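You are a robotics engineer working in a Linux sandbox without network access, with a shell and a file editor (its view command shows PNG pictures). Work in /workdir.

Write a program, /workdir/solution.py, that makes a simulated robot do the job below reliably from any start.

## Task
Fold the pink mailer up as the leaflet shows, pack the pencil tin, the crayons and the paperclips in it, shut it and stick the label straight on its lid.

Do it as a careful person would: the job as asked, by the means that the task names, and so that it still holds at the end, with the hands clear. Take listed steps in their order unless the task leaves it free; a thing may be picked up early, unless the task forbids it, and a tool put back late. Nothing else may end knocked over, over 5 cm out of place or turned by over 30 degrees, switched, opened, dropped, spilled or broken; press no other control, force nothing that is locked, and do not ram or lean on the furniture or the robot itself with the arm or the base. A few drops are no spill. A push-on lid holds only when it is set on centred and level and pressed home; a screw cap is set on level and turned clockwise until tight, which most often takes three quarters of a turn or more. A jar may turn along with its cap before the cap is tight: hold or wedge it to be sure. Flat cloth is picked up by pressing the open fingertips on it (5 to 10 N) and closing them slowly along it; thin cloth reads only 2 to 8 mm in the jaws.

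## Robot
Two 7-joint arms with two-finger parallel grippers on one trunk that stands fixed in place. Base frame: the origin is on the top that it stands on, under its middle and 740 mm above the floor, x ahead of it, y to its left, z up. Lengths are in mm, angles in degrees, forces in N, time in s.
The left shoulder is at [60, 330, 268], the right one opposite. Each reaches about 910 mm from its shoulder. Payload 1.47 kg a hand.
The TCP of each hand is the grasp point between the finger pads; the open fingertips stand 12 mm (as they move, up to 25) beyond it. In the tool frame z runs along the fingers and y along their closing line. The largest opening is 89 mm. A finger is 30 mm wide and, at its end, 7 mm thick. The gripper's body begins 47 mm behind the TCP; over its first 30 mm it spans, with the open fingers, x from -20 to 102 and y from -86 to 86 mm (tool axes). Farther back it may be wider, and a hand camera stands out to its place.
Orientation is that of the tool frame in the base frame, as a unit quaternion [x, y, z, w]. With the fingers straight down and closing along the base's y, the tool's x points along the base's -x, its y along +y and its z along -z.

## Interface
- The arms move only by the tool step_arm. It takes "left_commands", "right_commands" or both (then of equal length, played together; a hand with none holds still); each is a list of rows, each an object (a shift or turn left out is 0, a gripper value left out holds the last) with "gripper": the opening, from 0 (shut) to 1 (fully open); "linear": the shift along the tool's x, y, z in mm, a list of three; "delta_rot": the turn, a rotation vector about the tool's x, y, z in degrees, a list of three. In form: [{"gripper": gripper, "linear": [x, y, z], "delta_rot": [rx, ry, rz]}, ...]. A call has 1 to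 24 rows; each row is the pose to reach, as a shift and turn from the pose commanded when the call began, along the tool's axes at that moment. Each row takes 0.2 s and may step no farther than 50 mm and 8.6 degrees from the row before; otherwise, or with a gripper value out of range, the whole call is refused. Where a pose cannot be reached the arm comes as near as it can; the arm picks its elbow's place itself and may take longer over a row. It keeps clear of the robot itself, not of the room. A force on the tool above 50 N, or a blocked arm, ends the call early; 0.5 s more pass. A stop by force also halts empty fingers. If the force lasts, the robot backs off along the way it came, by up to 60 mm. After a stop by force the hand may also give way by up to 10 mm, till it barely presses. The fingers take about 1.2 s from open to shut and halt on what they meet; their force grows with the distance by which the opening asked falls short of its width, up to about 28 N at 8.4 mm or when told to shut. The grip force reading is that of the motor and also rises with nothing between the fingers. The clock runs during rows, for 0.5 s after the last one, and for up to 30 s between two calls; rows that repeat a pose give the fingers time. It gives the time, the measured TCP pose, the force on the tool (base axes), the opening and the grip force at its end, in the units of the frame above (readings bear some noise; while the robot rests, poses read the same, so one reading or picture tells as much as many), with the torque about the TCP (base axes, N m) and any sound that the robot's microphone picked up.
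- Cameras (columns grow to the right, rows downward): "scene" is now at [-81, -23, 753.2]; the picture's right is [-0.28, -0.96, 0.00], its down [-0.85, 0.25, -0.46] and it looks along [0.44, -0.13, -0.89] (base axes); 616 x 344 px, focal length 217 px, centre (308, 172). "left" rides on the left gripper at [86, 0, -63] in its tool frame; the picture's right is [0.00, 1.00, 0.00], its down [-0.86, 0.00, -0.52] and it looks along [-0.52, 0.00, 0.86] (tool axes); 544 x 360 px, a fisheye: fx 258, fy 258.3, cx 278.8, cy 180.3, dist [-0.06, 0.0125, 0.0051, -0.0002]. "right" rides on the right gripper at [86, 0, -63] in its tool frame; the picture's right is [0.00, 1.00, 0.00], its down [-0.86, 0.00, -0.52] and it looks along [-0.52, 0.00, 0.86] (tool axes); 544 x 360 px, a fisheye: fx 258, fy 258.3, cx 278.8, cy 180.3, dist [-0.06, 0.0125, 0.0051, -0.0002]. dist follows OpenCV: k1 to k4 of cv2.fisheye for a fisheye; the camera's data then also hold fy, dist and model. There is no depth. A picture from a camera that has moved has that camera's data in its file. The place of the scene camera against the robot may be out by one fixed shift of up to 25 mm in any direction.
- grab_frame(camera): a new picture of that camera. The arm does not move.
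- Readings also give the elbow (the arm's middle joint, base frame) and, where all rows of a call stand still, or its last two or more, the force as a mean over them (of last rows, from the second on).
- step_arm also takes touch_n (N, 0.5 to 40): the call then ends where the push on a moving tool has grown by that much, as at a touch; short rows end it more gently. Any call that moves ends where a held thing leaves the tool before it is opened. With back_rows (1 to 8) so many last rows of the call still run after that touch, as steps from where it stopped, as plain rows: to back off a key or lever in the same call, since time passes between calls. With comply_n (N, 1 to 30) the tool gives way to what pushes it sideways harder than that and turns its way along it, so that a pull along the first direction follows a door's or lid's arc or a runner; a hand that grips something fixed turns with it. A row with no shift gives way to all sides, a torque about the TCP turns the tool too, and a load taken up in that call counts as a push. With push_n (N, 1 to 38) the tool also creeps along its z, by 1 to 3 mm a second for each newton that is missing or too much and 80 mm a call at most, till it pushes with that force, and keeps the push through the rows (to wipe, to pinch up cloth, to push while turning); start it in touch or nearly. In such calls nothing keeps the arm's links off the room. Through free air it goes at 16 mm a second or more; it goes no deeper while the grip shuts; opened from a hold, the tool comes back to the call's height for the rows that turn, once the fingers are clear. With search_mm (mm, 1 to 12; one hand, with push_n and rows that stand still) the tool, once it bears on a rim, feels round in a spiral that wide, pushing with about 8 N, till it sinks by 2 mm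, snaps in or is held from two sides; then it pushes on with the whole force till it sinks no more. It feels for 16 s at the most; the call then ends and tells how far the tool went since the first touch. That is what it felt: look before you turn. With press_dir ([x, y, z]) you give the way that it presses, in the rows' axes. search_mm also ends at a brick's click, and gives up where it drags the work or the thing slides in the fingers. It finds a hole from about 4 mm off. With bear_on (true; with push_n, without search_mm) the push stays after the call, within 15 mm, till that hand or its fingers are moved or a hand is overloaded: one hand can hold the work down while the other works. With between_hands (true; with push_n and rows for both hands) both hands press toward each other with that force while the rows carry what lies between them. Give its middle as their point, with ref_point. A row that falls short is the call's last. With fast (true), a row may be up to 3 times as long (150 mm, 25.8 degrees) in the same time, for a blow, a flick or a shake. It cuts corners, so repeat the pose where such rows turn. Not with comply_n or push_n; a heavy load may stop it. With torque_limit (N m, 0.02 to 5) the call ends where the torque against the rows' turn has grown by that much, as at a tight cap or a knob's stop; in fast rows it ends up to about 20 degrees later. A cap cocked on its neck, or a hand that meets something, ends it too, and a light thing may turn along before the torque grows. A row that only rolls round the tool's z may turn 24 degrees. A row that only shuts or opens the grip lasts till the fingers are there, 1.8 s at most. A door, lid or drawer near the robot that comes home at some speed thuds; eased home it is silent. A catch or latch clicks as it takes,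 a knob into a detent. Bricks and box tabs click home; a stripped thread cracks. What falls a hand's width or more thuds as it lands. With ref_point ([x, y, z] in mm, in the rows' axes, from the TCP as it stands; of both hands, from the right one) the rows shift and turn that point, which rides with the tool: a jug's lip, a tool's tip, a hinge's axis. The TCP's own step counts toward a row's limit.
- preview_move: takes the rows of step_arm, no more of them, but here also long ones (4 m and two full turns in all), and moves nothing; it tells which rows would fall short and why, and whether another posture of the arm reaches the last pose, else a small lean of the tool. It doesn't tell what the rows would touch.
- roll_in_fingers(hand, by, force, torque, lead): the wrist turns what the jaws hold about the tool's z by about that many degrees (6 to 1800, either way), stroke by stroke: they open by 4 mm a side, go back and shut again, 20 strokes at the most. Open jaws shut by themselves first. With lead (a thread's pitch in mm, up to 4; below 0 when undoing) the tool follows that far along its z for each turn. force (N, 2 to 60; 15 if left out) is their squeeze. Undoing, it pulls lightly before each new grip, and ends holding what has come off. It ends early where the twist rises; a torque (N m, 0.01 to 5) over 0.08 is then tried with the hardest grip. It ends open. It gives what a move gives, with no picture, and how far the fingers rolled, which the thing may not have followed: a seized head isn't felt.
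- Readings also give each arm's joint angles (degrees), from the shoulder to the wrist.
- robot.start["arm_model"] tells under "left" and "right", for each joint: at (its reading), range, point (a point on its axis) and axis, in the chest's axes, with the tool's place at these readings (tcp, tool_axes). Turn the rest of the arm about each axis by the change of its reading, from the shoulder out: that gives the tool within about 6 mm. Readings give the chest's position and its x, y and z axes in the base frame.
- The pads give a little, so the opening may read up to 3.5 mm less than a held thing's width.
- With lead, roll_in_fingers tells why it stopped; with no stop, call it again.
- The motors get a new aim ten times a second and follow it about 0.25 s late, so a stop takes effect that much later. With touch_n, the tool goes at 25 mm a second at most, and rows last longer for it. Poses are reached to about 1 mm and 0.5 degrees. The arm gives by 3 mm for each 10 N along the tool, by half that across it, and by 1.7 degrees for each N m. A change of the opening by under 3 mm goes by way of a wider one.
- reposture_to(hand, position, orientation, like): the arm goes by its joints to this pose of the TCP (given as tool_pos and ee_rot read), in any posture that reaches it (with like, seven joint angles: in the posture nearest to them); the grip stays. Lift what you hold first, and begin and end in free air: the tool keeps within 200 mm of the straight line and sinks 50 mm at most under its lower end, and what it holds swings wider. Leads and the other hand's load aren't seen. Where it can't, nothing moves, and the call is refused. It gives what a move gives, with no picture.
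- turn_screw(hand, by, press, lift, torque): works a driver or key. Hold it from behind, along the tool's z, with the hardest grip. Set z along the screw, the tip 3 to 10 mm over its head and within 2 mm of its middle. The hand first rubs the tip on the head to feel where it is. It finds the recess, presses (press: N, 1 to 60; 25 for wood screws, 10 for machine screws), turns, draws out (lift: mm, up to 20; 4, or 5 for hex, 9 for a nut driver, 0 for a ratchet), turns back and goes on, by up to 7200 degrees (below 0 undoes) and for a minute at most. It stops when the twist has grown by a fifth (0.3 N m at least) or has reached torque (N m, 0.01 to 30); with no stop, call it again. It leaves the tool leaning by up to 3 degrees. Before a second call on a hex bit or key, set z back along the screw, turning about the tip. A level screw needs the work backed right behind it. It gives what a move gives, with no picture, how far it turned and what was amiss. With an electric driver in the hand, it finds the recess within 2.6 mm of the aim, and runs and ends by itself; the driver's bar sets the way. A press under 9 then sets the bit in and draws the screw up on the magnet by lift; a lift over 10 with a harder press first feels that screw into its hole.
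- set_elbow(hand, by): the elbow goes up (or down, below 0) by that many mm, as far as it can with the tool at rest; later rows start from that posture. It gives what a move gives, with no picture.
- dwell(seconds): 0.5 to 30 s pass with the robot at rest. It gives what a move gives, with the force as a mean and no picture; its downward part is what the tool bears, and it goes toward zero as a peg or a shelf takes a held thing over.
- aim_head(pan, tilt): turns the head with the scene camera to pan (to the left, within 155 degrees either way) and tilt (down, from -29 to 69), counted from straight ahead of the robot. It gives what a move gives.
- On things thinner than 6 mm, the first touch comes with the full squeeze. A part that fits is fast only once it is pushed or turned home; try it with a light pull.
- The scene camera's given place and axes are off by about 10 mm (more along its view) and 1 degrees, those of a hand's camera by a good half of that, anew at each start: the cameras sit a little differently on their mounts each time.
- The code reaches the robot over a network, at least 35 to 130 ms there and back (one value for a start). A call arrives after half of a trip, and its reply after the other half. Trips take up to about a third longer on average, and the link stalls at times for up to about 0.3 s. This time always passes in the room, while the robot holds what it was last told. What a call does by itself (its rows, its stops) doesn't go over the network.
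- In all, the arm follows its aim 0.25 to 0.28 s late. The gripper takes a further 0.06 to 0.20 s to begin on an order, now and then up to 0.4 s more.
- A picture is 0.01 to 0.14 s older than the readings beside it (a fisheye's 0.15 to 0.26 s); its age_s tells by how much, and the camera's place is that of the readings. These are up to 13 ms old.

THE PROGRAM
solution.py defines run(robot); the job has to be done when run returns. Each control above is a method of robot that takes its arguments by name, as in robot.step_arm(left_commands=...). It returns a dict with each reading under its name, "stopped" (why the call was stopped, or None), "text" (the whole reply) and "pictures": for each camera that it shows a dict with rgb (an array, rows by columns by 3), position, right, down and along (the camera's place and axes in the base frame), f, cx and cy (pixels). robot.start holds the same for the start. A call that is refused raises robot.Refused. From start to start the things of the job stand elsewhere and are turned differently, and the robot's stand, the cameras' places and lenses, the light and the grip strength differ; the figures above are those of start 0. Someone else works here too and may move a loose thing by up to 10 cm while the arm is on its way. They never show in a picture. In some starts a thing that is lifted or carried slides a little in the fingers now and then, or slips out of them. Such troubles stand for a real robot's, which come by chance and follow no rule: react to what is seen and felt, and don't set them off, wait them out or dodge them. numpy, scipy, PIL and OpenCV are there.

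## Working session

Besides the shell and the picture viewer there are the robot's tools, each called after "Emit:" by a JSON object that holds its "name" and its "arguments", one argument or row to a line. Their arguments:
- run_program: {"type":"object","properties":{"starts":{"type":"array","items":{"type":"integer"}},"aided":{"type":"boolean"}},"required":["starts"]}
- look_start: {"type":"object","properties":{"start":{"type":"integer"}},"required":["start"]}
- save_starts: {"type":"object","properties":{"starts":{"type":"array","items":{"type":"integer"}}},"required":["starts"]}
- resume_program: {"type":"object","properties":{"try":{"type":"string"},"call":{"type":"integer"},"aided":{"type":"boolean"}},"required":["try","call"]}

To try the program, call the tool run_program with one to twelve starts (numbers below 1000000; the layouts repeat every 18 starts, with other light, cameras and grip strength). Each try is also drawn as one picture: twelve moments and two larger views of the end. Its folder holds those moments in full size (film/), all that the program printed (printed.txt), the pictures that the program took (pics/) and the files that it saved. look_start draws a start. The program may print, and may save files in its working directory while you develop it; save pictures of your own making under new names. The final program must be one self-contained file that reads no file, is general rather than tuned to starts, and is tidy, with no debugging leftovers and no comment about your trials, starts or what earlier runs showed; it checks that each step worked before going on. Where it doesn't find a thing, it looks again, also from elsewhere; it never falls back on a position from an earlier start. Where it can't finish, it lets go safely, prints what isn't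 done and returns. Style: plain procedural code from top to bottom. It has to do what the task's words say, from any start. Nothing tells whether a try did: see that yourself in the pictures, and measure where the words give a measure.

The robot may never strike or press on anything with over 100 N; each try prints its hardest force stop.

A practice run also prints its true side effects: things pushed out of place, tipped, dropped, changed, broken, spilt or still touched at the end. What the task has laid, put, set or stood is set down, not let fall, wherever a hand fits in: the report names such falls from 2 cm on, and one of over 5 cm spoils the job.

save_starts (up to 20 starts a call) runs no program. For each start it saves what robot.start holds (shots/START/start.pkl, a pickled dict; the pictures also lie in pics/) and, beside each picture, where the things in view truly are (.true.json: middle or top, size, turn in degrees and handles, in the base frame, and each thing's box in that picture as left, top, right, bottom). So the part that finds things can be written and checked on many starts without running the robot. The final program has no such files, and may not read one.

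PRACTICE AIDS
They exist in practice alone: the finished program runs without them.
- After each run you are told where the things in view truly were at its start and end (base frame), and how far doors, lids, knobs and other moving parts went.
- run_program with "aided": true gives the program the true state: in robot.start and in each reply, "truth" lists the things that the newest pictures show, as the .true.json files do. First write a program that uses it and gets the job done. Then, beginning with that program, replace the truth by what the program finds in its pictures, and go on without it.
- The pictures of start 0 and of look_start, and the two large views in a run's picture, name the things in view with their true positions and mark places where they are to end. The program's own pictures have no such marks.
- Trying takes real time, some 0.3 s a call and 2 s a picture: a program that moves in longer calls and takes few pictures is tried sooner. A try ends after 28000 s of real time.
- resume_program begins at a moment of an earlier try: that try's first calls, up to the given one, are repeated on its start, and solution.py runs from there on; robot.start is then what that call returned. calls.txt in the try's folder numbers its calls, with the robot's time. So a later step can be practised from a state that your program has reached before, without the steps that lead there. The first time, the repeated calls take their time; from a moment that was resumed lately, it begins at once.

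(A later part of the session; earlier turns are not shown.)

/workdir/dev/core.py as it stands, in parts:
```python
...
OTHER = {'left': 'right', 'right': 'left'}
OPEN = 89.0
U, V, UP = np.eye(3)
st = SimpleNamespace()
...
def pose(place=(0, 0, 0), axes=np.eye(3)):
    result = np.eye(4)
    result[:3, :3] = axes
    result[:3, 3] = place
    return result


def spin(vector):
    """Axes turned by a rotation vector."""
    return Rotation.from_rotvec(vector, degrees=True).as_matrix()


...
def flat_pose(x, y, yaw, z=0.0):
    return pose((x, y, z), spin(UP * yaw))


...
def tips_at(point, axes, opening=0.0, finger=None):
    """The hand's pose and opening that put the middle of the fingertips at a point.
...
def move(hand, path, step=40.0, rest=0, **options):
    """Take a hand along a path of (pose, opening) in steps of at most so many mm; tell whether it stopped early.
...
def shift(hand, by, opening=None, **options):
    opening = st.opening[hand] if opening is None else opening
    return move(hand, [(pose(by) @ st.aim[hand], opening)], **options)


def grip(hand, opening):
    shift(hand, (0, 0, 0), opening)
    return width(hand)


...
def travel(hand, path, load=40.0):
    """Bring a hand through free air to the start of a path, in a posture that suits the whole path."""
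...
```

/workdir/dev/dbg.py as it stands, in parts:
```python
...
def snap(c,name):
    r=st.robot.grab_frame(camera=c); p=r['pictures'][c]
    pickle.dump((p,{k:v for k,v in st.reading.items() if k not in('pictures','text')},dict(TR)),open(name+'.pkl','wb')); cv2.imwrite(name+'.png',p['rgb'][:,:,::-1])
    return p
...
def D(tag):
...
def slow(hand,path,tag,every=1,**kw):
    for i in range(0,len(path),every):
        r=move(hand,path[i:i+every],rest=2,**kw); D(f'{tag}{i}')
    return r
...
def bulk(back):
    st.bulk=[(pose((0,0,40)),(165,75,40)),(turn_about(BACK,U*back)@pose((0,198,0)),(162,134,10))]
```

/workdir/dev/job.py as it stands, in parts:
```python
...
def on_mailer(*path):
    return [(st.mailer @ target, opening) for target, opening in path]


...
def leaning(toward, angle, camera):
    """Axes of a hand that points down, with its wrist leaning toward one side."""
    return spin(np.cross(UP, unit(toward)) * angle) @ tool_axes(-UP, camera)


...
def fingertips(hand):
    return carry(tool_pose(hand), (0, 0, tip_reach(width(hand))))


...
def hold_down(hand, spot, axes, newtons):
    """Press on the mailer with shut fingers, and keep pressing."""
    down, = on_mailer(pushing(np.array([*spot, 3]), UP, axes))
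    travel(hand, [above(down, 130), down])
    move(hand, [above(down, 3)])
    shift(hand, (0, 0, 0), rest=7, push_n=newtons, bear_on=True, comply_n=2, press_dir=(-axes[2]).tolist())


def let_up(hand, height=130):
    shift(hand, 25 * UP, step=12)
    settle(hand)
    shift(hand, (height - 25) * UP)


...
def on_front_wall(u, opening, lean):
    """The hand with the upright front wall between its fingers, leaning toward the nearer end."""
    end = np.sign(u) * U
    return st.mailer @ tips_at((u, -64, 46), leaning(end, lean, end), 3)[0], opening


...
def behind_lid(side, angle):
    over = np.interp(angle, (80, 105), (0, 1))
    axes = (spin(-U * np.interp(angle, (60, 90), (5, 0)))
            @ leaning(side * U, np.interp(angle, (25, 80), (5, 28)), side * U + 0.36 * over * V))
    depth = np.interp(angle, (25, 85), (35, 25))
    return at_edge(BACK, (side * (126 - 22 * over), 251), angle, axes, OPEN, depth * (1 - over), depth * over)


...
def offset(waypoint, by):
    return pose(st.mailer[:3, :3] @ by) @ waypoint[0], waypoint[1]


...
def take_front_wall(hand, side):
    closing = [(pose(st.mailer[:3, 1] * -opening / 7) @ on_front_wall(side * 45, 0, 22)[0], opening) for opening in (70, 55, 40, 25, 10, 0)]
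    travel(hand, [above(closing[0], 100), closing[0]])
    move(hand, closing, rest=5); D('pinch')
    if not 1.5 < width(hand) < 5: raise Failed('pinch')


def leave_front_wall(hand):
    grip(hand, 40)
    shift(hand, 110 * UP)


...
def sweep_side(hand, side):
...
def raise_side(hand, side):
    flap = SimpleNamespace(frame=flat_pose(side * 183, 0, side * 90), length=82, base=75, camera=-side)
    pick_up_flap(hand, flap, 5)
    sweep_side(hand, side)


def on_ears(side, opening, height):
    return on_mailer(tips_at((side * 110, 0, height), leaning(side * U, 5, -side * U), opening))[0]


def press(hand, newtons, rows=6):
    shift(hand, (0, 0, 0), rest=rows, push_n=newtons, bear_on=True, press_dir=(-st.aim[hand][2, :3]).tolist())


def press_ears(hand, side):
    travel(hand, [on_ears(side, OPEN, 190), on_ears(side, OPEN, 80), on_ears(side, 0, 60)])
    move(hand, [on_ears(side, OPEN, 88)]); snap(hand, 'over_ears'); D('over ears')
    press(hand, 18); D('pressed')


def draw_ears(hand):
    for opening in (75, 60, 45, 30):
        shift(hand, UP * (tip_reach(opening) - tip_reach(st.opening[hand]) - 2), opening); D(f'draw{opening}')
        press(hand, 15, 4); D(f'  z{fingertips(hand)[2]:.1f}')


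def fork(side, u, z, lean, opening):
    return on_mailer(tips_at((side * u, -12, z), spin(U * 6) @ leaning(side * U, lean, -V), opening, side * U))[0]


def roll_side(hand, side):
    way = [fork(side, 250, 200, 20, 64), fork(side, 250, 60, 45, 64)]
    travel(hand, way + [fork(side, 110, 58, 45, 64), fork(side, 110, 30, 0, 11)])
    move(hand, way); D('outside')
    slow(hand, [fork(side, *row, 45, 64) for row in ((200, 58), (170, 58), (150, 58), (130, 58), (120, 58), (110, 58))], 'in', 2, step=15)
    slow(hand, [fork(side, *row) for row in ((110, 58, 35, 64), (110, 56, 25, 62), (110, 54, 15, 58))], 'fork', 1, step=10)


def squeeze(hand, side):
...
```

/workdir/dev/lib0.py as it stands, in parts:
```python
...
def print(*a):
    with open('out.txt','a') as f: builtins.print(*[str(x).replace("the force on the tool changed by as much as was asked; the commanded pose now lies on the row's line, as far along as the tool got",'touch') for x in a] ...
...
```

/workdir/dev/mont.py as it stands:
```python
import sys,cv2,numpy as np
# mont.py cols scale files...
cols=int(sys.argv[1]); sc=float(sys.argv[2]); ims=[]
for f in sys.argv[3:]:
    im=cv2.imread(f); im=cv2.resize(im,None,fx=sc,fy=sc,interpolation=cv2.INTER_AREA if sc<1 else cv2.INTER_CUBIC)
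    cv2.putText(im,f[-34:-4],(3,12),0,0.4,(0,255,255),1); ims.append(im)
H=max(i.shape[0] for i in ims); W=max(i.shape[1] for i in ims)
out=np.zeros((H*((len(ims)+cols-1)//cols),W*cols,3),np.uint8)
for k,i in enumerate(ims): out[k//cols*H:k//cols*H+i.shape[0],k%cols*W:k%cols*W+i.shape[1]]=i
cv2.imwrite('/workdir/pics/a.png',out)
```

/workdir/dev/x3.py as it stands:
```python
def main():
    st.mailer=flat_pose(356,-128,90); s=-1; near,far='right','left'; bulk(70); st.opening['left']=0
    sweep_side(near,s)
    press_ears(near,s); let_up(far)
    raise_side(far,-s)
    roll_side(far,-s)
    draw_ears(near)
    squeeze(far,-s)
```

```bash
cd /workdir && ./o 200
```

```text
16:11
runs/033_start0
#1 204s under d(-2.3,1.0,0.0) -fe82 -be76 -o9 -t12 -i9 +fe79 +be71 +t2 L[-0.9,0.9,29.5]w0 R[0.6,0.4,0.2]w60
#2 206s sweep0 d(-2.3,1.0,0.0) -fe82 -be76 -o16 -t14 -i11 +fe79 +be71 +t2 L[-1.2,1.0,29.3]w0 R[0.4,-0.0,0.1]w60
#3 208s sweep3 d(-2.3,1.0,0.0) -fe82 -be76 -o37 -t24 -i19 +fe79 +be71 +t2 L[-1.1,1.3,29.2]w0 R[-1.3,0.5,0.5]w60
#4 209s sweep6 d(-2.3,1.0,0.0) -fe82 -be76? -o68 -t22 -i17 -w19 +fe79 +be71 +t2 L[-1.1,1.2,29.1]w0 R[-0.7,0.6,0.6]w60
#5 211s sweep9 d(-2.3,1.0,0.0) -fe106 -be102 -o95 -t24 -i18 -w19? +fe79 +be71 +t2 L[-1.1,1.3,29.3]w0 R[-1.5,-0.1,0.5]w60
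#8 216s left d(-2.0,1.0,0.0) -fe82 -be102? -o95? -t13 -i10 -w19 +fe79 +be71 +t2 +w19 L[-0.9,1.1,29.1]w0 R[0.7,0.1,0.5]w60
#12 221s over ears d(-2.3,1.0,0.0) -fe82 -be76 -o50 -t13 -i10 -w19? +fe79 +be71 +t2 +w19? L[-1.0,0.9,29.2]w0 R[-0.3,-0.0,0.9]w89
#13 223s pressed d(-2.3,1.0,0.0) -fe81 -be76 -o44 -t13 -i10 -w19? +fe79 +be71 +t2 +w19? L[-1.1,1.0,29.2]w0 R[-0.4,-0.2,7.2]w91
#20 233s bite 3.2 d(-2.0,1.0,0.0) z2 tilt1 F89? -fe82 -be74 -o24 -t13 -i10 -w-2 +fe79? +be71 +t1 +w19? L[-0.0,0.2,0.2]w89 R[-0.6,-2.7,16.8]w91
#21 234s bite 7.4 d(-2.3,1.0,0.0) F89? -fe82 -be74 -o23 -t13 -i10 -w-2 +fe79? +be71 +t1 +w19? L[5.0,-0.1,1.5]w89 R[-0.2,-2.0,16.4]w91
#22 236s prise0 d(-2.3,1.0,0.0) z2 tilt1 F89? -fe82 -be74 -o22 -t13 -i10 -w-2 +fe79? +be71 +o2 +t1 +w19? L[5.5,-0.4,0.0]w89 R[-0.9,-2.4,16.9]w91
#23 237s prise2 d(-2.7,1.0,0.0) F89? -fe82 -be74 -o22 -t13 -i10 -w-2? +fe79 +be71 +o2 +t9 +i9 +w19? L[6.2,0.1,1.4]w89 R[0.7,-2.4,16.7]w91
#24 238s prise4 d(-3.0,1.0,0.0) F89? -fe82 -be74 -o21 -t13 -i10 -w-2? +fe79 +be71 +o3 +t16 +i15 +w19? L[5.8,0.1,1.5]w89 R[-0.4,-2.5,17.3]w91
#25 240s prise6 d(-3.0,1.0,0.0) F89? -fe82 -be74 -o21 -t13 -i10 -w-2? +fe79 +be71 +o1 +t26 +i19 +w19? L[3.9,0.3,1.8]w89 R[-0.5,-2.4,17.2]w91
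#27 243s free d(-3.0,1.0,0.0) F89? -fe82 -be74 -o20 -t13 -i10 -w-2 +fe79? +be71 +t10 +i7 +w19? L[0.5,-0.1,0.1]w89 R[-0.4,-2.1,17.0]w91
#28 244s under d(-3.0,1.0,0.0) F90 -fe82 -be74 -o20 -t13 -i10 -w-2 +fe79? +be71? +t10 +i7 +w19? L[-0.1,-0.4,0.1]w60 R[-0.4,-2.9,16.9]w91
#29 246s sweep0 d(-3.0,1.0,0.0) F90? -fe82 -be74 -o20 -t13 -i10 -w-2 +fe79? +be71 +o9 +t20 +i14 +w19? L[1.3,-0.3,0.2]w60 R[-1.1,-1.9,17.1]w91
#30 248s sweep3 d(-3.0,1.0,0.0) z4 tilt1 F90? -fe84 -be75 -o31 -t13 -i10 -w-2? +fe79 +be71 +o9? +t47 +i20 +w19 L[1.1,0.0,-0.3]w60 R[-3.8,-3.3,16.3]w91
#31 249s sweep6 d(-3.0,2.0,0.0) z4 tilt1 F90 -fe86 -be76 -o31 -t13 -i10 -w-2 +fe79 +be71 +o9? +t47? +i20? +w19 L[-0.5,-0.1,0.1]w60 R[-0.3,-0.7,16.7]w91
#32 251s sweep9 d(-3.0,2.0,0.0) z4 tilt1 F90? L3 -fe86 -be76 -o31 -t13 -i10 -w-2 +fe79 +be71 +o9? +t47? +i20? +w19 L[-0.3,-0.1,-0.1]w60 R[0.2,-0.8,16.8]w91
#35 256s left d(-3.0,2.0,0.0) z4 tilt1 F90 B81 L3 -fe86 -be76 -o31 -t13 -i10 -w-2 +fe79? +be71? +o9? +t47? +i20? +w19 L[0.6,0.1,0.4]w60 R[0.1,-0.9,15.1]w91
#38 260s outside d(-3.0,2.0,0.0) z4 tilt1 F91 B81~ L3? -fe86 -be76 -o31 -t13 -i10 -w-2 +fe79? +be71? +o4 +t35 +i6 +w19? L[-0.1,-0.4,0.2]w64 R[0.4,-0.2,15.1]w91
#39 263s in0 d(-3.3,2.3,0.2) z3 tilt1 F91? B81~ L3? -fe86 -be76 -o31 -t13 -i10 -w-2? +fe79 +be71 +o11 +t79 +i16 +w19? L[1.9,-1.2,0.3]w64 R[1.1,-1.1,15.9]w91
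#40 264s in2 d(-3.7,2.0,0.0) F91? B81~ L3? -fe86 -be76 -o31 -t13 -i10 -w-2? +fe79 +be79 +o10 +t117 +i15 +w19? L[1.1,0.3,0.4]w64 R[1.2,-1.0,15.4]w91
#41 266s in4 d(-3.7,2.0,0.0) F91? B81~ L3? -fe86 -be76 -o31 -t13 -i10 -w-2? +fe86 +be87 +o11 +t117? +i15 +w19 L[1.3,0.2,0.6]w64 R[1.5,-0.9,15.2]w91
#42 267s fork0 d(-4.0,2.0,0.0) F91? B81~ L3? -fe86 -be76 -o31 -t13 -i10 -w-2? +fe84 +be85 +o8 +t117? +i14 +w19 L[0.6,0.3,1.2]w64 R[1.7,-0.8,15.2]w91
#43 268s fork1 d(-4.0,2.0,0.0) F91? B81~ L3? -fe86 -be76 -o31 -t13 -i10 -w-2? +fe83 +be84 +o7 +t117? +i14 +w19 L[0.6,0.2,0.5]w62 R[1.8,-0.9,15.2]w91
#44 270s fork2 d(-4.0,2.0,0.0) F91? B81~ L3? -fe86 -be76 -o31 -t13 -i10 -w-2? +fe84 +be84 +o7 +t117? +i14 +w19 L[0.6,0.3,0.7]w58 R[1.9,-1.0,15.2]w91
#45 271s draw75 d(-4.0,2.0,0.0) F91? B84~ L3? -fe86 -be76 -o31 -t13 -i10 -w-2? +fe83 +be84 +o6 +t117? +i14 +w19 L[0.5,-0.8,1.4]w58 R[1.1,-3.9,11.5]w80
#46 273s   z43.3 d(-4.7,4.0,-1.1) F91? B85~ L3? -fe86 -be74 -o26 -t13 -i10 -w-2? +fe82 +be83 +o6 +t117? +i14 +w19 L[0.4,0.1,0.8]w58 R[0.5,-3.6,9.1]w80
#47 274s draw60 d(-4.7,4.0,-1.1) F91? B85~ L3? -fe86 -be73 -o24 -t12 -i10 -w-2? +fe82 +be82 +o6 +t117? +i14 +w19 L[0.4,0.4,-0.1]w58 R[-1.4,0.9,10.0]w67
#48 276s   z39.1 d(-4.7,4.0,-1.1) F91? B85~ L3? -fe86 -be73 -o25 -t12 -i10 -w-2? +fe82 +be82 +o6 +t117? +i14 +w19 L[0.5,0.0,0.8]w58 R[-1.8,1.7,13.5]w67
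  #49 STOP stopped in row 1 (right hand): the held thing left the tool; the commanded pose is now the measured one
#50 278s draw45 d(-5.0,4.3,-1.3) F91? B82~ L3? -fe82 -be72 -o31 -t12 -i9 -w5 +fe82 +be82 +o6 +t117? +i14 +w19? L[1.6,-0.2,0.4]w58 R[-0.4,0.2,1.4]w45
#51 280s   z64.4 d(-5.0,4.3,-1.3) F91? B82~ L3? -fe82 -be72 -o25 -t12 -i9 -w5 +fe81 +be82 +o6 +t117? +i14 +w19? L[0.6,0.0,0.9]w58 R[-0.1,-0.3,4.4]w46
#52 281s draw30 d(-5.0,4.3,-1.3) F91? B82~ L3? -fe82 -be72 -o27 -t12 -i9 -w5 +fe81 +be82 +o6 +t117? +i14 +w19? L[0.3,-0.3,1.6]w58 R[0.1,0.6,3.4]w31
#53 282s   z51.4 d(-5.0,4.3,-1.3) F91? B82~ L3? -fe81 -be72 -o16 -t12 -i9? -w5 +fe81 +be82 +o6 +t117? +i14 +w19 L[0.4,-0.1,0.8]w58 R[1.6,0.3,6.7]w32
#54 284s fold0.0 d(-5.0,4.3,-1.3) F91? B82~ L3? -fe81 -be72 -o17 -t12 -i9 -w5? +fe82 +be83 +o6 +t117? +i14 +w19 L[0.9,0.1,0.6]w58 R[1.3,0.4,7.8]w34
#55 286s fold1.0 d(-5.0,4.7,-0.9) F90 B80~ L3? -fe81 -be72 -o17 -t12 -i9? -w5? +fe85 +be86 +o8 +t130 +i13 +w19? L[1.4,-0.1,0.3]w52 R[0.5,3.5,13.4]w34
#56 287s fold2.0 d(-5.0,4.7,-0.9) F90 B79~ L3? -fe81 -be72 -o17 -t12 -i9? -w5? +fe87 +be88 +o5 +t136 +i14 +w19? L[0.4,0.2,0.7]w44 R[0.7,3.7,13.3]w34
#57 288s fold3.0 d(-5.0,4.7,-0.9) F90 B79~ L3? -fe81 -be72 -o17 -t12 -i9? -w5? +fe89 +be89 +o2 +t142 +i14 +w19? L[0.2,-0.1,0.6]w35 R[0.4,3.7,13.1]w34
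#58 289s fold4.0 d(-5.0,4.3,-0.9) F90? B79~ L3? -fe81 -be72 -o18 -t12 -i9 -w5? +fe91 +be91 +t145 +i14 +w19? L[0.7,0.4,1.3]w27 R[0.5,3.7,12.9]w34
#59 291s fold5.0 d(-5.0,4.3,-0.9) F90? B79~ L3? -fe81 -be72 -o18 -t12 -i9 -w5? +fe92 +be92 +t146 +i14 +w19? L[0.1,0.4,1.8]w19 R[0.2,3.0,13.0]w34
#60 292s fold6.0 d(-5.0,4.3,-0.9) F90? B79~ L3? -fe81 -be72 -o18 -t12 -i9 -w5? +fe91 +be91 +o-1 +t146 +i14 +w19? L[-1.3,0.5,2.6]w12 R[-0.1,3.5,13.2]w34
#61 294s squeezed d(-5.0,4.3,-0.9) z2 tilt1 F90? B79~ L3? -fe81 -be72 -o19 -t12 -i9 -w5? +fe90 +be90 +o-2 +t147 +i14 +w19? L[-2.8,0.3,3.6]w8 R[-0.6,2.8,12.7]w34
#62 294s seen d(-5.0,4.3,-0.9) z2 tilt1 F90? B79~ L3? -fe81 -be72 -o19 -t12 -i9 -w5? +fe90 +be90 +o-2 +t147 +i14 +w19? L[-2.8,0.3,3.6]w8 R[-0.6,2.8,12.7]w34
end 293.5 real 196 cpu 1
```

```bash
cd /workdir && ls runs/033_start0/film && python dev/mont.py 2 1.2 runs/033_start0/side-1.png runs/033_start0/over_ears.png runs/033_start0/side1.png runs/033_start0/rolled1.png
```

```text
00_0s.png
01_20s.png
02_39s.png
03_64s.png
04_83s.png
05_101s.png
06_120s.png
07_144s.png
08_173s.png
09_218s.png
10_256s.png
11_294s.png
```

View /workdir/pics/a.png

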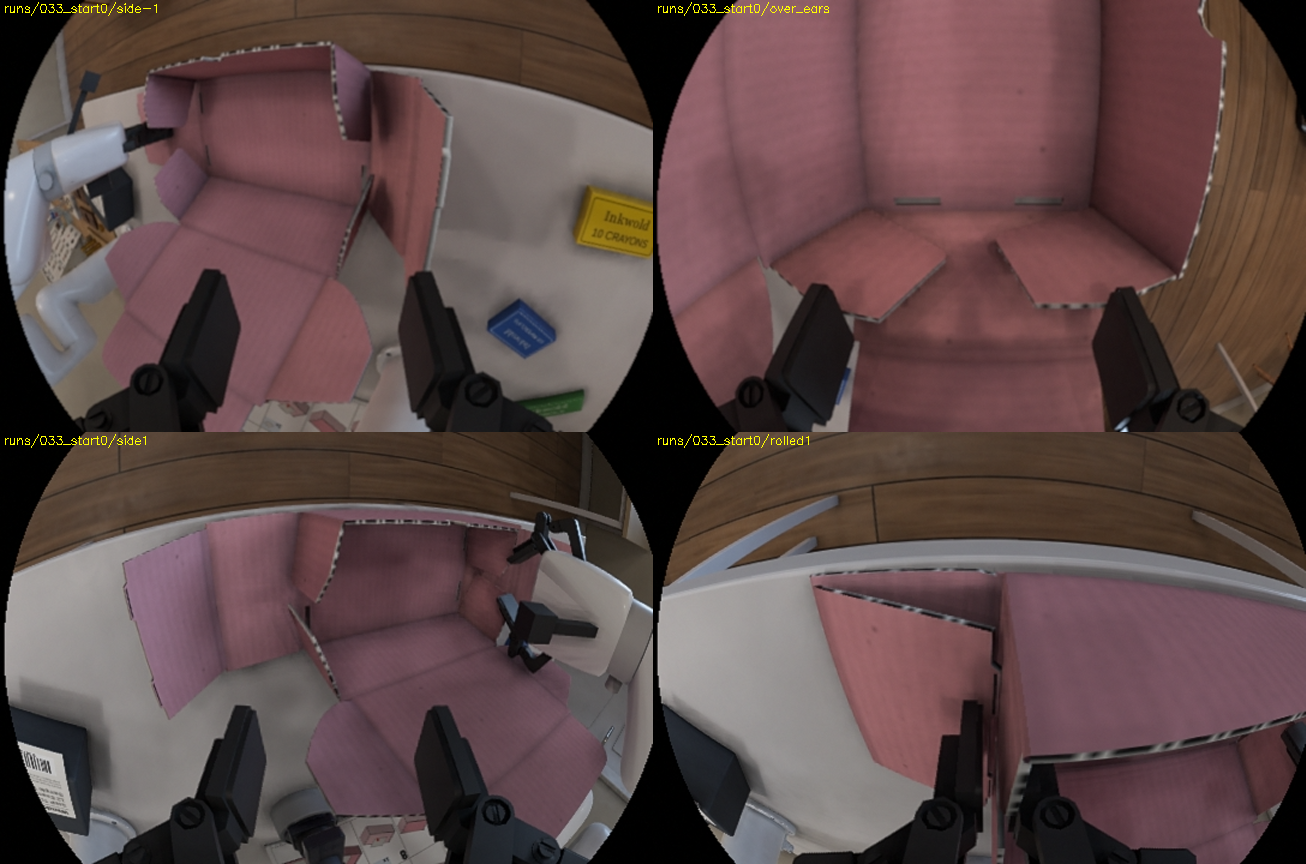

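```bash
cd /workdir && cat dev/lg.py && python - <<'E'
import pickle
L=pickle.load(open('runs/033_start0/log.pkl','rb'))
for n,name,kw,r in L:
    if n in (12,13,14,15,17,20,28,30,35,44,45,46,47,48,50,51,53) and 'right_tool_pos' in r: print(n,name,r['right_tool_pos'],r['right_contact_force'],r['right_wrist_torque'],r['right_width'])
E
python dev/mont.py 2 1.5 runs/033_start0/film/09_218s.png runs/033_start0/film/10_256s.png
```

```text
import pickle,sys,numpy as np
L=pickle.load(open(f'/workdir/runs/{sys.argv[1]}/log.pkl','rb'))
for n,name,kw,r in L:
    if int(sys.argv[2])<=n<=int(sys.argv[3]):
        h=kw.get('hand') or ('left' if 'left_commands' in kw else 'right')
        c=kw.get(h+'_commands',[])
        print(n,name,h,len(c),{k:np.round(v,1).tolist() for k,v in c[-1].items()} if c else '',{k:v for k,v in kw.items() if 'commands' not in k and k not in('like','orientation','position','hand')},'t',r.get('time'),r.get('stopped'),r.get(h+'_tool_pos'),r.get(h+'_width'),r.get(h+'_contact_force'),r.get(h+'_wrist_torque'))
        for t in r.get('truth',[]):
            if t['name']=='pink mailer': print('     ',{k:t[k] for k in('centre','yaw','tilt')})
13 step_arm [358.6, -238.7, 79.0] [0.4, -0.9, 9.3] [-0.06, 0.17, -0.03] 91.2
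14 step_arm [359.8, -238.6, 76.1] [0.9, 0.2, 15.7] [-0.03, 0.35, 0.03] 91.0
15 step_arm [360.4, -238.1, 75.1] [0.3, -1.6, 16.6] [-0.04, 0.44, 0.03] 91.1
17 reposture_to [360.6, -238.3, 74.4] [0.6, -1.0, 17.4] [-0.02, 0.44, 0.02] 91.1
20 step_arm [361.3, -238.4, 69.7] [2.7, -0.3, 16.1] [-0.08, 0.21, -0.01] 90.7
28 step_arm [361.2, -238.2, 68.3] [2.9, -0.4, 16.9] [-0.12, 0.0, -0.02] 90.7
30 step_arm [362.5, -239.1, 67.8] [3.2, -3.5, 16.4] [-0.04, -0.15, -0.01] 90.7
44 step_arm [361.0, -237.5, 66.8] [0.6, 1.0, 15.1] [-0.09, -0.07, 0.03] 90.7
45 step_arm [360.9, -238.1, 67.4] [3.9, 1.1, 11.5] [-0.09, 0.18, -0.02] 79.6
46 step_arm [360.0, -238.3, 58.8] [4.0, 0.7, 7.9] [-0.02, 0.1, 0.04] 79.7
47 step_arm [358.1, -238.9, 58.9] [-0.9, -1.4, 10.0] [-0.05, 0.02, 0.02] 66.6
48 step_arm [359.6, -238.3, 58.2] [-1.9, -2.4, 15.3] [-0.06, -0.3, -0.05] 67.3
50 step_arm [355.6, -238.6, 104.0] [-0.2, -0.4, 1.4] [-0.02, -0.03, 0.01] 45.3
51 step_arm [356.2, -238.3, 87.4] [0.6, -0.7, 3.8] [-0.08, -0.07, -0.03] 46.4
53 step_arm [357.2, -237.3, 75.8] [-0.2, 2.0, 6.7] [-0.05, -0.08, 0.05] 32.4
```

View /workdir/pics/a.png

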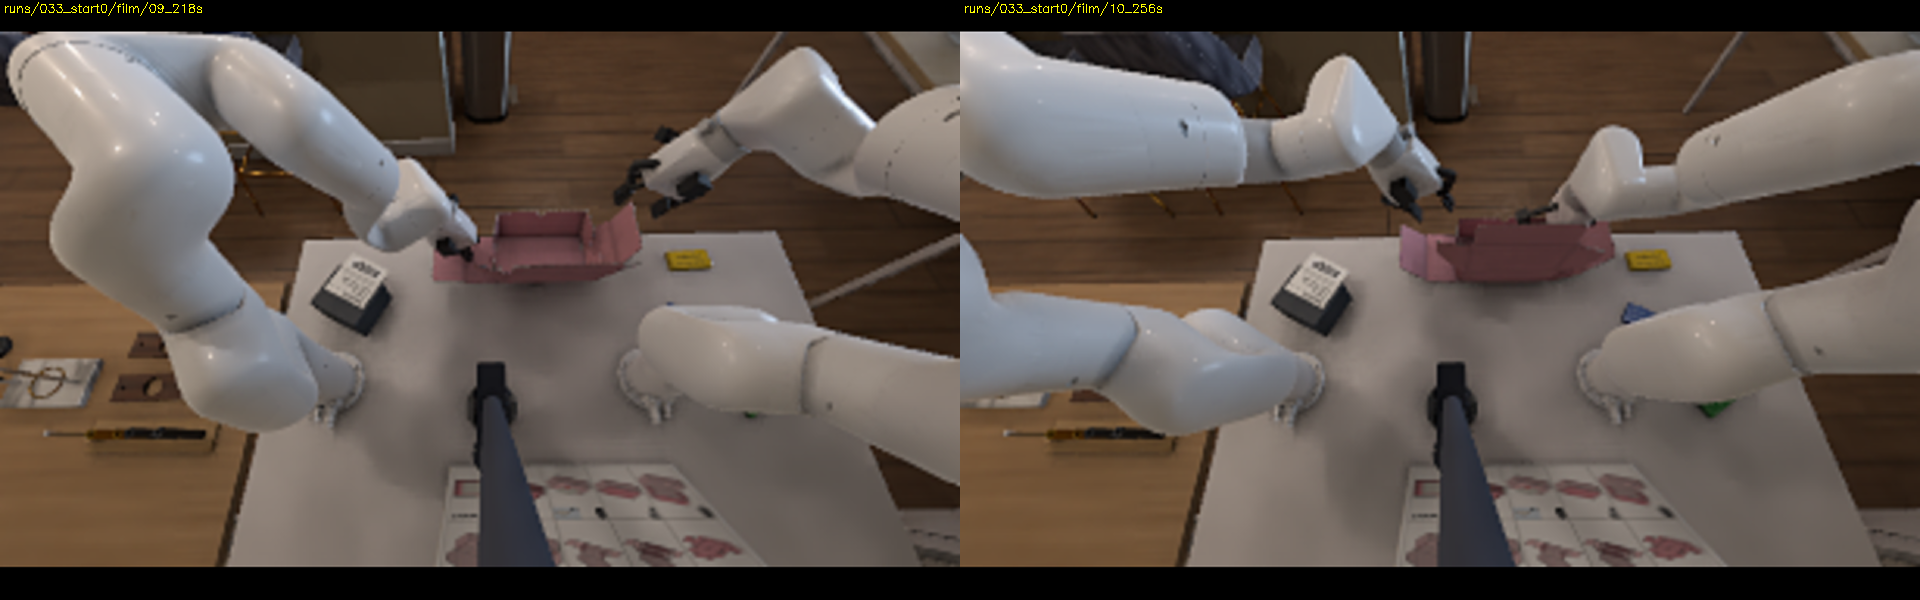

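```bash
cd /workdir && python - <<'E'
import cv2
a=cv2.imread('runs/033_start0/side1.png')[40:240,340:544]
cv2.imwrite('pics/a.png',cv2.resize(a,None,fx=3.5,fy=3.5,interpolation=cv2.INTER_CUBIC))
E
```

```text
(no output)
```

View /workdir/pics/a.png

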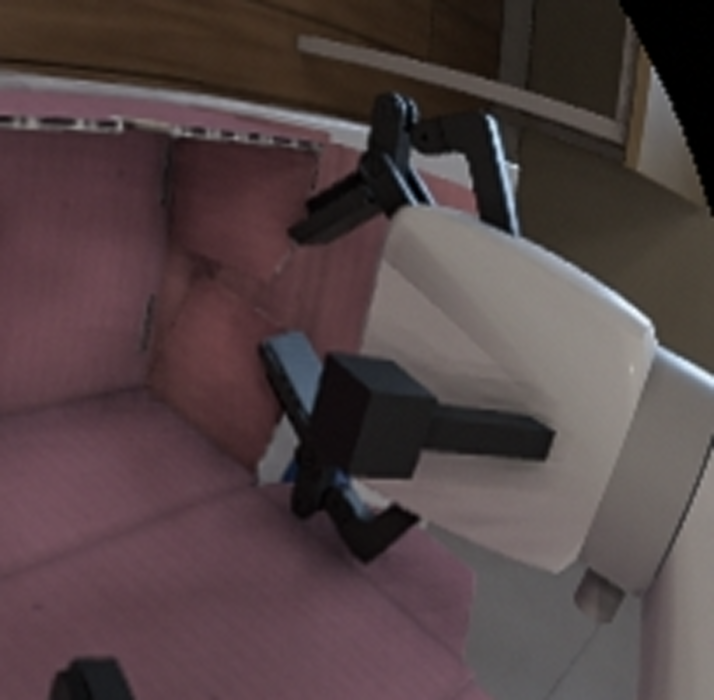

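```bash
cd /workdir && python - <<'E'
s=open('dev/job.py').read()
a=s.index('def on_ears'); b=s.index('def fork')
s=s[:a]+'''def on_ears(side, opening, height):
    axes = spin(U * np.interp(opening, (0, 50), (8, 0))) @ leaning(side * U, 5, -side * U)
    return on_mailer(tips_at((side * 110, opening / 15, height), axes, opening))[0]


def press(hand, newtons, rows=6):
    shift(hand, (0, 0, 0), rest=rows, push_n=newtons, bear_on=True, press_dir=(-st.aim[hand][2, :3]).tolist())


def draw_ears(hand, side):
    path = [on_ears(side, *row) for row in ((OPEN, 190), (OPEN, 90), (OPEN, 74), (75, 71), (60, 68), (45, 66), (30, 64), (15, 63), (0, 63))]
    travel(hand, path[::2])
    move(hand, path[:2])
    slow(hand, path[2:], 'draw', 1, step=8)
    press(hand, 12); D(f'  z{fingertips(hand)[2]:.1f}'); snap(hand, 'drawn'); snap(OTHER[hand], 'drawn2'); D('seen')


'''+s[b:]
open('dev/job.py','w').write(s)
open('dev/x3.py','w').write('''def main():
    st.mailer=flat_pose(355,-130,90); s=-1; near,far='right','left'; bulk(70); st.opening['left']=0
    sweep_side(near,s); st.bulk.append((pose((s*150,0,70)),(40,66,70)))
    hold_down(near,(s*55,-5),leaning(s*U,10,-V),25); let_up(far); D('floor')
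    raise_side(far,-s)
    roll_side(far,-s)
    let_up(near,160)
    draw_ears(near,s)
    squeeze(far,-s)
''')
E
./b core job dbg x3
```

```text
16:12:47
```

Emit:
{"name": "resume_program", "arguments": {
  "try": "032_start0",
  "call": 101,
  "aided": true
}}

```text
start 0: the program ran to its end; ended at 296 s after 65 calls; force stops 0; side effects: order box left back ear is still touched; order box right side is still touched; order box right inner is still touched; order box left front ear is still touched; picture: runs/034_start0/film.png
truly, at the start (base frame, mm): pink mailer middle [274.0, -97.0, 2.0], turned 91.0 degrees; pencil tin middle [30.0, -553.0, 8.0], turned -59.0 degrees; pink mailer inside top [270.0, -97.0, 3.0], turned 91.0 degrees; crayons middle [338.0, -481.0, 9.0], turned -88.0 degrees; paperclips middle [189.0, -430.0, 8.0], turned 61.0 degrees; label middle [266.0, 286.0, 75.0], turned 62.0 degrees; pink mailer front wall middle [376.0, -94.0, 2.0], turned to 0.0 degrees (shut 90.0, open 0.0); pink mailer right front ear middle [371.0, 39.0, 2.0], turned to -0.0 degrees (shut 90.0, open 0.0); pink mailer right outer wall middle [271.0, 49.0, 2.0], turned to -0.0 degrees (shut 90.0, open 0.0); pink mailer left front ear middle [378.0, -228.0, 2.0], turned to -0.0 degrees (shut 90.0, open 0.0); pink mailer right wall top middle [270.0, 90.0, 2.0], turned to 0.0 degrees (shut 90.0, open 0.0); pink mailer right inner wall middle [269.0, 130.0, 2.0], turned to 0.0 degrees (shut 90.0, open 0.0); pink mailer left outer wall middle [278.0, -243.0, 2.0], turned to -0.0 degrees (shut 90.0, open 0.0); pink mailer back wall middle [173.0, -100.0, 2.0], turned to -0.0 degrees (shut 90.0, open 0.0); pink mailer right back ear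 middle [171.0, 34.0, 2.0], turned to 0.0 degrees (shut 90.0, open 0.0); pink mailer left wall top middle [279.0, -284.0, 2.0], turned to 0.0 degrees (shut 90.0, open 0.0)
truly, at the end (base frame, mm): pink mailer middle [358.0, -133.0, 2.0], turned 92.0 degrees; pencil tin middle [30.0, -553.0, 8.0], turned -59.0 degrees; pink mailer inside top [354.0, -133.0, 3.0], turned 92.0 degrees; crayons middle [338.0, -481.0, 9.0], turned -88.0 degrees; paperclips middle [189.0, -430.0, 8.0], turned 61.0 degrees; label middle [266.0, 286.0, 75.0], turned 62.0 degrees; pink mailer right inner wall middle [355.0, -59.0, 67.0], turned to 103.1 degrees (shut 90.0, open 0.0); pink mailer right wall top middle [354.0, -25.0, 80.0], turned to 13.2 degrees (shut 90.0, open 0.0); pink mailer left front ear middle [401.0, -244.0, 39.0], turned to 74.1 degrees (shut 90.0, open 0.0); pink mailer left outer wall middle [364.0, -277.0, 15.0], turned to 21.0 degrees (shut 90.0, open 0.0); pink mailer left back ear middle [310.0, -248.0, 46.0], turned to 73.9 degrees (shut 90.0, open 0.0); pink mailer right outer wall middle [354.0, -25.0, 39.0], turned to 89.6 degrees (shut 90.0, open 0.0); pink mailer right front ear middle [391.0, -27.0, 39.0], turned to 89.5 degrees (shut 90.0, open 0.0); pink mailer left inner wall middle [367.0, -344.0, 57.0], turned to 9.4 degrees (shut 90.0, open 0.0); pink mailer front wall middle [424.0, -130.0, 39.0], turned to 86.5 degrees (shut 90.0, open 0.0); pink mailer left lid wing middle [260.0, -261.0, 133.0], turned to 18.9 degrees (shut 90.0, open 0.0)
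truly, parts that move: pink mailer front wall turns from 90 (shut) to 0 (open) degrees: 0 at the start, 0 to 86.5 on the way, 86.5 at the end; pink mailer right front ear turns from 90 (shut) to 0 (open) degrees: -0 at the start, -0 to 118.3 on the way, 89.5 at the end; pink mailer right outer wall turns from 90 (shut) to 0 (open) degrees: -0 at the start, -0.1 to 99.1 on the way, 89.6 at the end; pink mailer left front ear turns from 90 (shut) to 0 (open) degrees: -0 at the start, -0 to 105.1 on the way, 74.1 at the end; pink mailer right wall top turns from 90 (shut) to 0 (open) degrees: 0 at the start, 0 to 40.5 on the way, 13.2 at the end; pink mailer right inner wall turns from 90 (shut) to 0 (open) degrees: 0 at the start, 0 to 103.1 on the way, 103.1 at the end; pink mailer left outer wall turns from 90 (shut) to 0 (open) degrees: -0 at the start, -0 to 94.4 on the way, 21 at the end; pink mailer back wall turns from 90 (shut) to 0 (open) degrees: -0 at the start, -0 to 64.4 on the way, 64.1 at the end
```

```bash
cd /workdir && ./o 200
```

```text
16:17
runs/034_start0
#1 204s under d(-0.3,0.0,0.0) -fe82 -be76 -o8 -t12 -i9 +fe79 +be71 +t2 L[-0.9,1.1,29.8]w0 R[0.7,0.7,0.1]w61
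#2 206s sweep0 d(-0.3,0.0,0.0) -fe82 -be76 -o16 -t14 -i11 +fe79 +be71 +t2 L[-1.0,1.0,29.5]w0 R[-0.1,0.3,0.5]w61
#3 208s sweep3 d(-0.3,0.0,0.0) -fe82 -be76 -o35 -t24 -i20 +fe79 +be71 +t2 L[-0.9,1.4,29.3]w0 R[-1.4,0.3,0.5]w61
#4 209s sweep6 d(-0.3,0.0,0.0) -fe82 -be76? -o66 -t22 -i18 -w19 +fe79 +be71 +t2 L[-1.3,0.9,29.3]w0 R[-0.6,0.3,0.6]w60
#5 211s sweep9 d(-0.3,0.0,0.0) -fe105 -be102 -o94 -t23 -i18 -w19? +fe79 +be71 +t2 L[-1.0,1.0,29.3]w0 R[-1.0,-0.3,0.5]w61
#8 217s left d(0.0,0.0,0.0) -fe105? -be76 -o94? -t13 -i10 -w19 +fe79 +be71 +t2 +w19 L[-0.1,1.3,30.0]w0 R[0.4,0.6,-0.2]w60
#15 227s floor d(-0.5,-0.1,-0.1) F73 B64 -fe76 -be76 -o50 -t13 -i10 -w19? +fe79 +be71 +t1? +w19 L[0.5,0.1,-0.4]w0 R[-1.0,2.8,26.6]w0
#20 234s bite 3.2 d(-0.4,0.0,-0.1) F73 B64 -fe76 -be76 -o50 -t13 -i10? -w19? +fe79? +be71 +t1 +w19? L[2.1,-0.4,0.0]w89 R[-0.1,3.2,26.1]w0
#21 235s bite 5.6 d(-0.4,0.0,-0.1) F73 B64 -fe76 -be76 -o50 -t13 -i10? -w19? +fe79? +be71 +t1 +w19? L[6.2,-0.6,0.5]w89 R[-0.0,3.0,26.2]w0
#22 237s prise0 d(-0.4,0.0,-0.1) F73 B64 -fe76 -be76 -o50 -t13 -i10? -w19? +fe79? +be71 +o2 +t2 +i2 +w19? L[6.7,-0.4,0.7]w89 R[-0.2,3.3,25.7]w0
#23 238s prise2 d(-0.6,0.0,-0.1) F73 B64 -fe76 -be76 -o50 -t13 -i10? -w19? +fe79? +be71 +t11 +i11 +w19? L[7.3,-0.0,1.3]w89 R[-0.4,2.7,26.0]w0
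#24 240s prise4 d(-0.6,0.0,-0.1) F73 B64 -fe76 -be76 -o50 -t13 -i10? -w19? +fe79? +be71 +t18 +i16 +w19? L[5.7,0.1,1.5]w89 R[-0.1,3.0,26.1]w0
#25 241s prise6 d(-0.6,0.0,-0.1) F73 B64 -fe76 -be76 -o50 -t13? -i10? -w19? +fe79 +be71 +t28 +i21 +w19? L[3.7,0.3,1.6]w89 R[-0.4,3.0,26.0]w0
#27 244s free d(-0.8,0.0,0.0) F73 B64 -fe76 -be76 -o50 -t13 -i10? -w19? +fe79? +be71 +t11 +i8 +w19? L[-0.0,0.1,-0.1]w89 R[-0.2,2.9,26.0]w0
#28 246s under d(-0.8,0.0,0.0) F73 B64 -fe76 -be76 -o50 -t13 -i10 -w19? +fe79? +be71? +t11 +i8 +w19? L[-1.0,0.2,0.2]w60 R[-0.0,1.5,26.4]w0
#29 247s sweep0 d(-0.8,0.0,0.0) F73 B64 -fe76 -be76 -o50 -t13 -i10? -w19? +fe79? +be71 +o9 +t21 +i15 +w19? L[1.1,0.5,0.3]w60 R[-0.5,2.6,26.0]w0
#30 249s sweep3 d(-0.8,0.0,0.0) F73 B64 -fe76 -be76 -o50 -t13 -i10? -w19? +fe79 +be71? +o33 +t28 +i19 +w19? L[1.6,-0.3,0.7]w60 R[-0.4,2.6,25.8]w0
#31 250s sweep6 d(-0.8,0.0,0.0) F73 B64 -fe76 -be76 -o50 -t13 -i10? -w19? +fe79? +be71? +o65 +t24 +i16 +w19 L[1.2,-0.1,0.9]w60 R[-0.3,2.5,25.9]w0
#32 252s sweep9 d(-0.8,0.0,0.0) F73 B64 -fe76 -be76 -o50 -t13 -i10? -w19? +fe105 +be71? +o94 +t24 +i16 +w19? L[1.6,-0.4,0.6]w60 R[-0.4,2.7,25.7]w0
#35 258s left d(-1.0,0.0,0.0) F73 B64 -fe76 -be76 -o50 -t13 -i10 -w19? +fe105? +be71? +o94? +t12 +i8 +w19 L[0.5,0.7,0.8]w60 R[-0.9,2.9,25.9]w0
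#38 262s outside d(-0.8,0.0,0.0) F73 B64 L6? -fe76 -be76 -o50 -t13 -i10 -w19? +fe105? +be71? +o50 +t12 +i8 +w19? L[-0.4,-0.5,-0.2]w64 R[-0.2,2.2,25.3]w0
#39 264s in0 d(-0.7,-0.0,-0.0) F73 B65~ L6? -fe76 -be76 -o50 -t13 -i10? -w19? +fe85 +be84 +o78 +t14 +i9 +w19? L[0.4,-0.5,0.1]w64 R[-0.4,2.6,25.7]w0
#40 266s in2 d(-0.7,-0.0,-0.0) F73 B65~ L6? -fe76 -be76 -o50 -t13 -i10? -w19? +fe106 +be102 +o95 +t20 +i13 +w19? L[1.6,-0.5,0.5]w64 R[-0.6,2.3,25.4]w0
#41 267s in4 d(-0.7,-0.0,-0.0) F72 B65~ L6? -fe76 -be76 -o50 -t13 -i10? -w19? +fe114 +be108 +o97 +t28 +i18 +w19? L[1.9,-1.3,1.1]w65 R[-0.7,2.1,25.5]w0
#42 269s fork0 d(-0.7,-0.0,-0.0) F70 B65~ L6? -fe76 -be76 -o50 -t13 -i10? -w19? +fe118 +be113 +o99 +t39 +i21 +w19? L[1.6,-0.5,2.2]w64 R[-0.3,2.1,25.6]w0
#43 270s fork1 d(-0.7,-0.0,-0.0) F69 B65~ L6? -fe76 -be76 -o50 -t13 -i10? -w19? +fe117 +be114 +o99 +t40 +i36 +w19? L[1.0,0.2,4.2]w62 R[-0.5,2.3,25.6]w0
#44 271s fork2 d(-0.7,-0.0,-0.0) F68 B64~ L6? -fe76 -be76 -o50 -t13 -i10? -w19? +fe115 +be112 +o99 +t33 +i60 +w19? L[0.1,-1.2,6.3]w60 R[-0.5,2.2,25.4]w0
#51 282s draw0 d(-0.7,0.0,0.0) F68? B65~ L6? -fe76 -be76 -o50 -t13 -i10 -w19? +fe113 +be111 +o98 +t31 +i63 +w19? L[-0.4,-1.8,6.0]w60 R[-0.9,3.8,12.0]w89
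#52 284s draw1 d(-0.7,0.0,0.0) F68? B68~ L6? -fe76 -be76 -o50 -t13 -i10 -w19? +fe115 +be115 +o99 +t31 +i64 +w19? L[0.3,-1.5,5.6]w60 R[-0.0,5.4,15.5]w77
#53 285s draw2 d(-0.7,0.0,0.0) F68? B68~ L6? -fe77 -be79 -o50 -t13 -i10 -w19? +fe115 +be116 +o99 +t30 +i64 +w19? L[-0.4,-1.4,5.6]w60 R[0.0,4.0,18.4]w62
  #54 STOP stopped in row 3 (right hand): the held thing left the tool; the commanded pose is now the measured one
#55 287s draw3 d(-0.7,0.0,0.0) F68? B67~ L6? -fe77 -be74 -o45 -t13 -i10 -w19? +fe105 +be101 +o93 +t34 +i64 +w19? L[0.8,0.1,3.0]w59 R[-0.1,-0.4,5.1]w45
#56 288s draw4 d(-0.7,0.0,0.0) F68? B67~ L6? -fe77 -be74 -o38 -t12 -i10 -w19? +fe101 +be97 +o92 +t34 +i65 +w19? L[1.0,0.6,2.8]w60 R[-0.4,0.1,3.4]w31
#57 289s draw5 d(-1.0,-0.7,0.2) F68? B67~ L6? -fe76 -be74 -o38 -t12 -i10 -w19? +fe96 +be96 +o91 +t34 +i65 +w19? L[0.8,0.2,3.0]w60 R[0.2,0.4,0.0]w15
#58 290s draw6 d(-1.0,-0.7,0.2) F68? B67~ L6? -fe76 -be74 -o38 -t12 -i10 -w19? +fe96 +be96 +o91 +t34 +i65 +w19? L[1.1,-0.3,2.6]w60 R[-0.2,-0.3,0.2]w0
#59 292s   z28.6 d(-3.0,-1.7,1.3) F68? B67~ L6? -fe75 -be74 -o36 -t12 -i10 -w19? +fe93 +be95 +o91 +t34 +i67 +w19? L[0.7,0.1,2.7]w59 R[-0.0,0.1,0.7]w0
#61 292s seen d(-3.1,-1.8,1.2) F82 B67~ L6? -fe75 -be74 -o36 -t12 -i10 -w19? +fe93 +be95 +o91 +t34 +i67 +w19? L[0.7,0.1,2.7]w59 R[-0.0,0.1,0.7]w0
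#62 294s fold0.0 d(-3.0,-2.8,1.8) F85 B67~ L6? -fe74 -be74 -o27 -t12 -i10 -w19? +fe90 +be95? +o90 +t29 +i77 +w19? L[-0.1,-0.6,4.6]w60 R[-1.1,4.6,9.6]w0
#63 295s fold1.0 d(-3.4,-3.3,2.3) F86 B68~ L6? -fe74 -be74 -o21 -t12 -i9 -w19? +fe90 +be95? +o90 +t18 +i96 +w19? L[-0.2,-0.6,10.4]w56 R[-1.6,5.7,11.4]w0
#64 296s fold2.0 d(-3.4,-3.3,2.3) F86 B68~ L6? -fe74 -be74 -o21 -t12 -i9 -w19? +fe90 +be95? +o90 +t13 +i103 +w19? L[-2.3,3.2,20.9]w58 R[-1.8,5.3,10.9]w0
#65 296s jam d(-3.4,-3.3,2.3) F86 B68~ L6? -fe74 -be74 -o21 -t12 -i9 -w19? +fe90 +be95? +o90 +t13 +i103 +w19? L[-2.3,3.2,20.9]w58 R[-1.8,5.3,10.9]w0
Traceback (most recent call last):
  File "solution.py", line 632, in run
    try: main()
         ~~~~^^
  File "solution.py", line 681, in main
    squeeze(far,-s)
    ~~~~~~~^^^^^^^^
  File "solution.py", line 590, in squeeze
    raise Failed('jam')
<run_path>.Failed: jam

end 296.4 real 189 cpu 1
```

```bash
cd /workdir
python - <<'E'
s=open('dev/job.py').read()
s=s.replace("on_front_wall(side * 45, 0, 22)","on_front_wall(side * 45, 0, 4)")
open('dev/job.py','w').write(s)
open('dev/x3.py','w').write('''def main():
    st.mailer=flat_pose(355,-130,90); s=-1; near,far='right','left'; bulk(70); st.opening['left']=0
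    sweep_side(near,s); st.bulk.append((pose((s*150,0,70)),(40,66,70)))
    hold_down(near,(s*55,-5),leaning(s*U,10,-V),25); let_up(far); D('floor')
    raise_side(far,-s)
    let_up(near,150); take_front_wall(near,s)
    roll_side(far,-s)
    leave_front_wall(near); D('free')
    path=[behind_lid(s,a) for a in np.linspace(62,97,8)]
    way=[offset(path[0],(s*60,25,u)) for u in (100,0)]+[offset(path[0],(0,25,0))]
    travel(near,way+path[::3]); move(near,way); slow(near,path,'lid',2); snap('scene','lid'); snap(far,'lid2'); D('seen')
    squeeze(far,-s)
    grip(far,30); shift(far,60*UP); snap(far,'end'); D('end')
''')
E
./b core job dbg x3
```

```text
16:19:17
```

Emit:
{"name": "resume_program", "arguments": {
  "try": "032_start0",
  "call": 101,
  "aided": true
}}

```text
start 0: the program ran to its end; ended at 319 s after 74 calls; force stops 0; side effects: order box flap is still touched; order box right inner is still touched; picture: runs/035_start0/film.png
truly, at the start (base frame, mm): pink mailer middle [274.0, -97.0, 2.0], turned 91.0 degrees; pencil tin middle [30.0, -553.0, 8.0], turned -59.0 degrees; pink mailer inside top [270.0, -97.0, 3.0], turned 91.0 degrees; crayons middle [338.0, -481.0, 9.0], turned -88.0 degrees; paperclips middle [189.0, -430.0, 8.0], turned 61.0 degrees; label middle [266.0, 286.0, 75.0], turned 62.0 degrees; pink mailer front wall middle [376.0, -94.0, 2.0], turned to 0.0 degrees (shut 90.0, open 0.0); pink mailer right front ear middle [371.0, 39.0, 2.0], turned to -0.0 degrees (shut 90.0, open 0.0); pink mailer right outer wall middle [271.0, 49.0, 2.0], turned to -0.0 degrees (shut 90.0, open 0.0); pink mailer left front ear middle [378.0, -228.0, 2.0], turned to -0.0 degrees (shut 90.0, open 0.0); pink mailer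 right wall top middle [270.0, 90.0, 2.0], turned to 0.0 degrees (shut 90.0, open 0.0); pink mailer right inner wall middle [269.0, 130.0, 2.0], turned to 0.0 degrees (shut 90.0, open 0.0); pink mailer left outer wall middle [278.0, -243.0, 2.0], turned to -0.0 degrees (shut 90.0, open 0.0); pink mailer back wall middle [173.0, -100.0, 2.0], turned to -0.0 degrees (shut 90.0, open 0.0); pink mailer right back ear middle [171.0, 34.0, 2.0], turned to 0.0 degrees (shut 90.0, open 0.0); pink mailer left wall top middle [279.0, -284.0, 2.0], turned to 0.0 degrees (shut 90.0, open 0.0)
truly, at the end (base frame, mm): pink mailer middle [381.0, -151.0, 2.0], turned 97.0 degrees; pencil tin middle [30.0, -553.0, 8.0], turned -59.0 degrees; pink mailer inside top [377.0, -151.0, 3.0], turned 97.0 degrees; crayons middle [338.0, -481.0, 9.0], turned -88.0 degrees; label middle [266.0, 286.0, 75.0], turned 62.0 degrees; pink mailer right inner wall middle [368.0, -40.0, 87.0], turned to 68.1 degrees (shut 90.0, open 0.0); pink mailer left lid wing middle [332.0, -281.0, 138.0], turned to 18.8 degrees (shut 90.0, open 0.0); pink mailer right wall top middle [364.0, -6.0, 70.0], turned to 29.9 degrees (shut 90.0, open 0.0); pink mailer right lid wing middle [303.0, -35.0, 138.0], turned to 18.7 degrees (shut 90.0, open 0.0); pink mailer right outer wall middle [366.0, -25.0, 34.0], turned to 60.3 degrees (shut 90.0, open 0.0); pink mailer right front ear middle [411.0, -37.0, 43.0], turned to 81.5 degrees (shut 90.0, open 0.0); pink mailer lid middle [308.0, -159.0, 138.0], turned to 11.5 degrees (shut 90.0, open 0.0); pink mailer left inner wall middle [403.0, -331.0, 93.0], turned to 9.7 degrees (shut 90.0, open 0.0); pink mailer tuck flap middle [313.0, -159.0, 234.0], turned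 to 0.2 degrees (shut 90.0, open 0.0); pink mailer left back ear middle [353.0, -266.0, 42.0], turned to 77.2 degrees (shut 90.0, open 0.0); pink mailer left wall top middle [401.0, -314.0, 56.0], turned to 12.5 degrees (shut 90.0, open 0.0)
truly, parts that move: pink mailer front wall turns from 90 (shut) to 0 (open) degrees: 0 at the start, 0 to 89.8 on the way, 81.3 at the end; pink mailer right front ear turns from 90 (shut) to 0 (open) degrees: -0 at the start, -0 to 101.9 on the way, 81.5 at the end; pink mailer right outer wall turns from 90 (shut) to 0 (open) degrees: -0 at the start, -0.1 to 93.6 on the way, 60.3 at the end; pink mailer left front ear turns from 90 (shut) to 0 (open) degrees: -0 at the start, -0 to 105.1 on the way, 86.4 at the end; pink mailer right wall top turns from 90 (shut) to 0 (open) degrees: 0 at the start, 0 to 48.2 on the way, 29.9 at the end; pink mailer right inner wall turns from 90 (shut) to 0 (open) degrees: 0 at the start, 0 to 95.8 on the way, 68.1 at the end; pink mailer left outer wall turns from 90 (shut) to 0 (open) degrees: -0 at the start, -0 to 94.4 on the way, 46.1 at the end; pink mailer back wall turns from 90 (shut) to 0 (open) degrees: -0 at the start, -0 to 64.9 on the way, 64.8 at the end
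```

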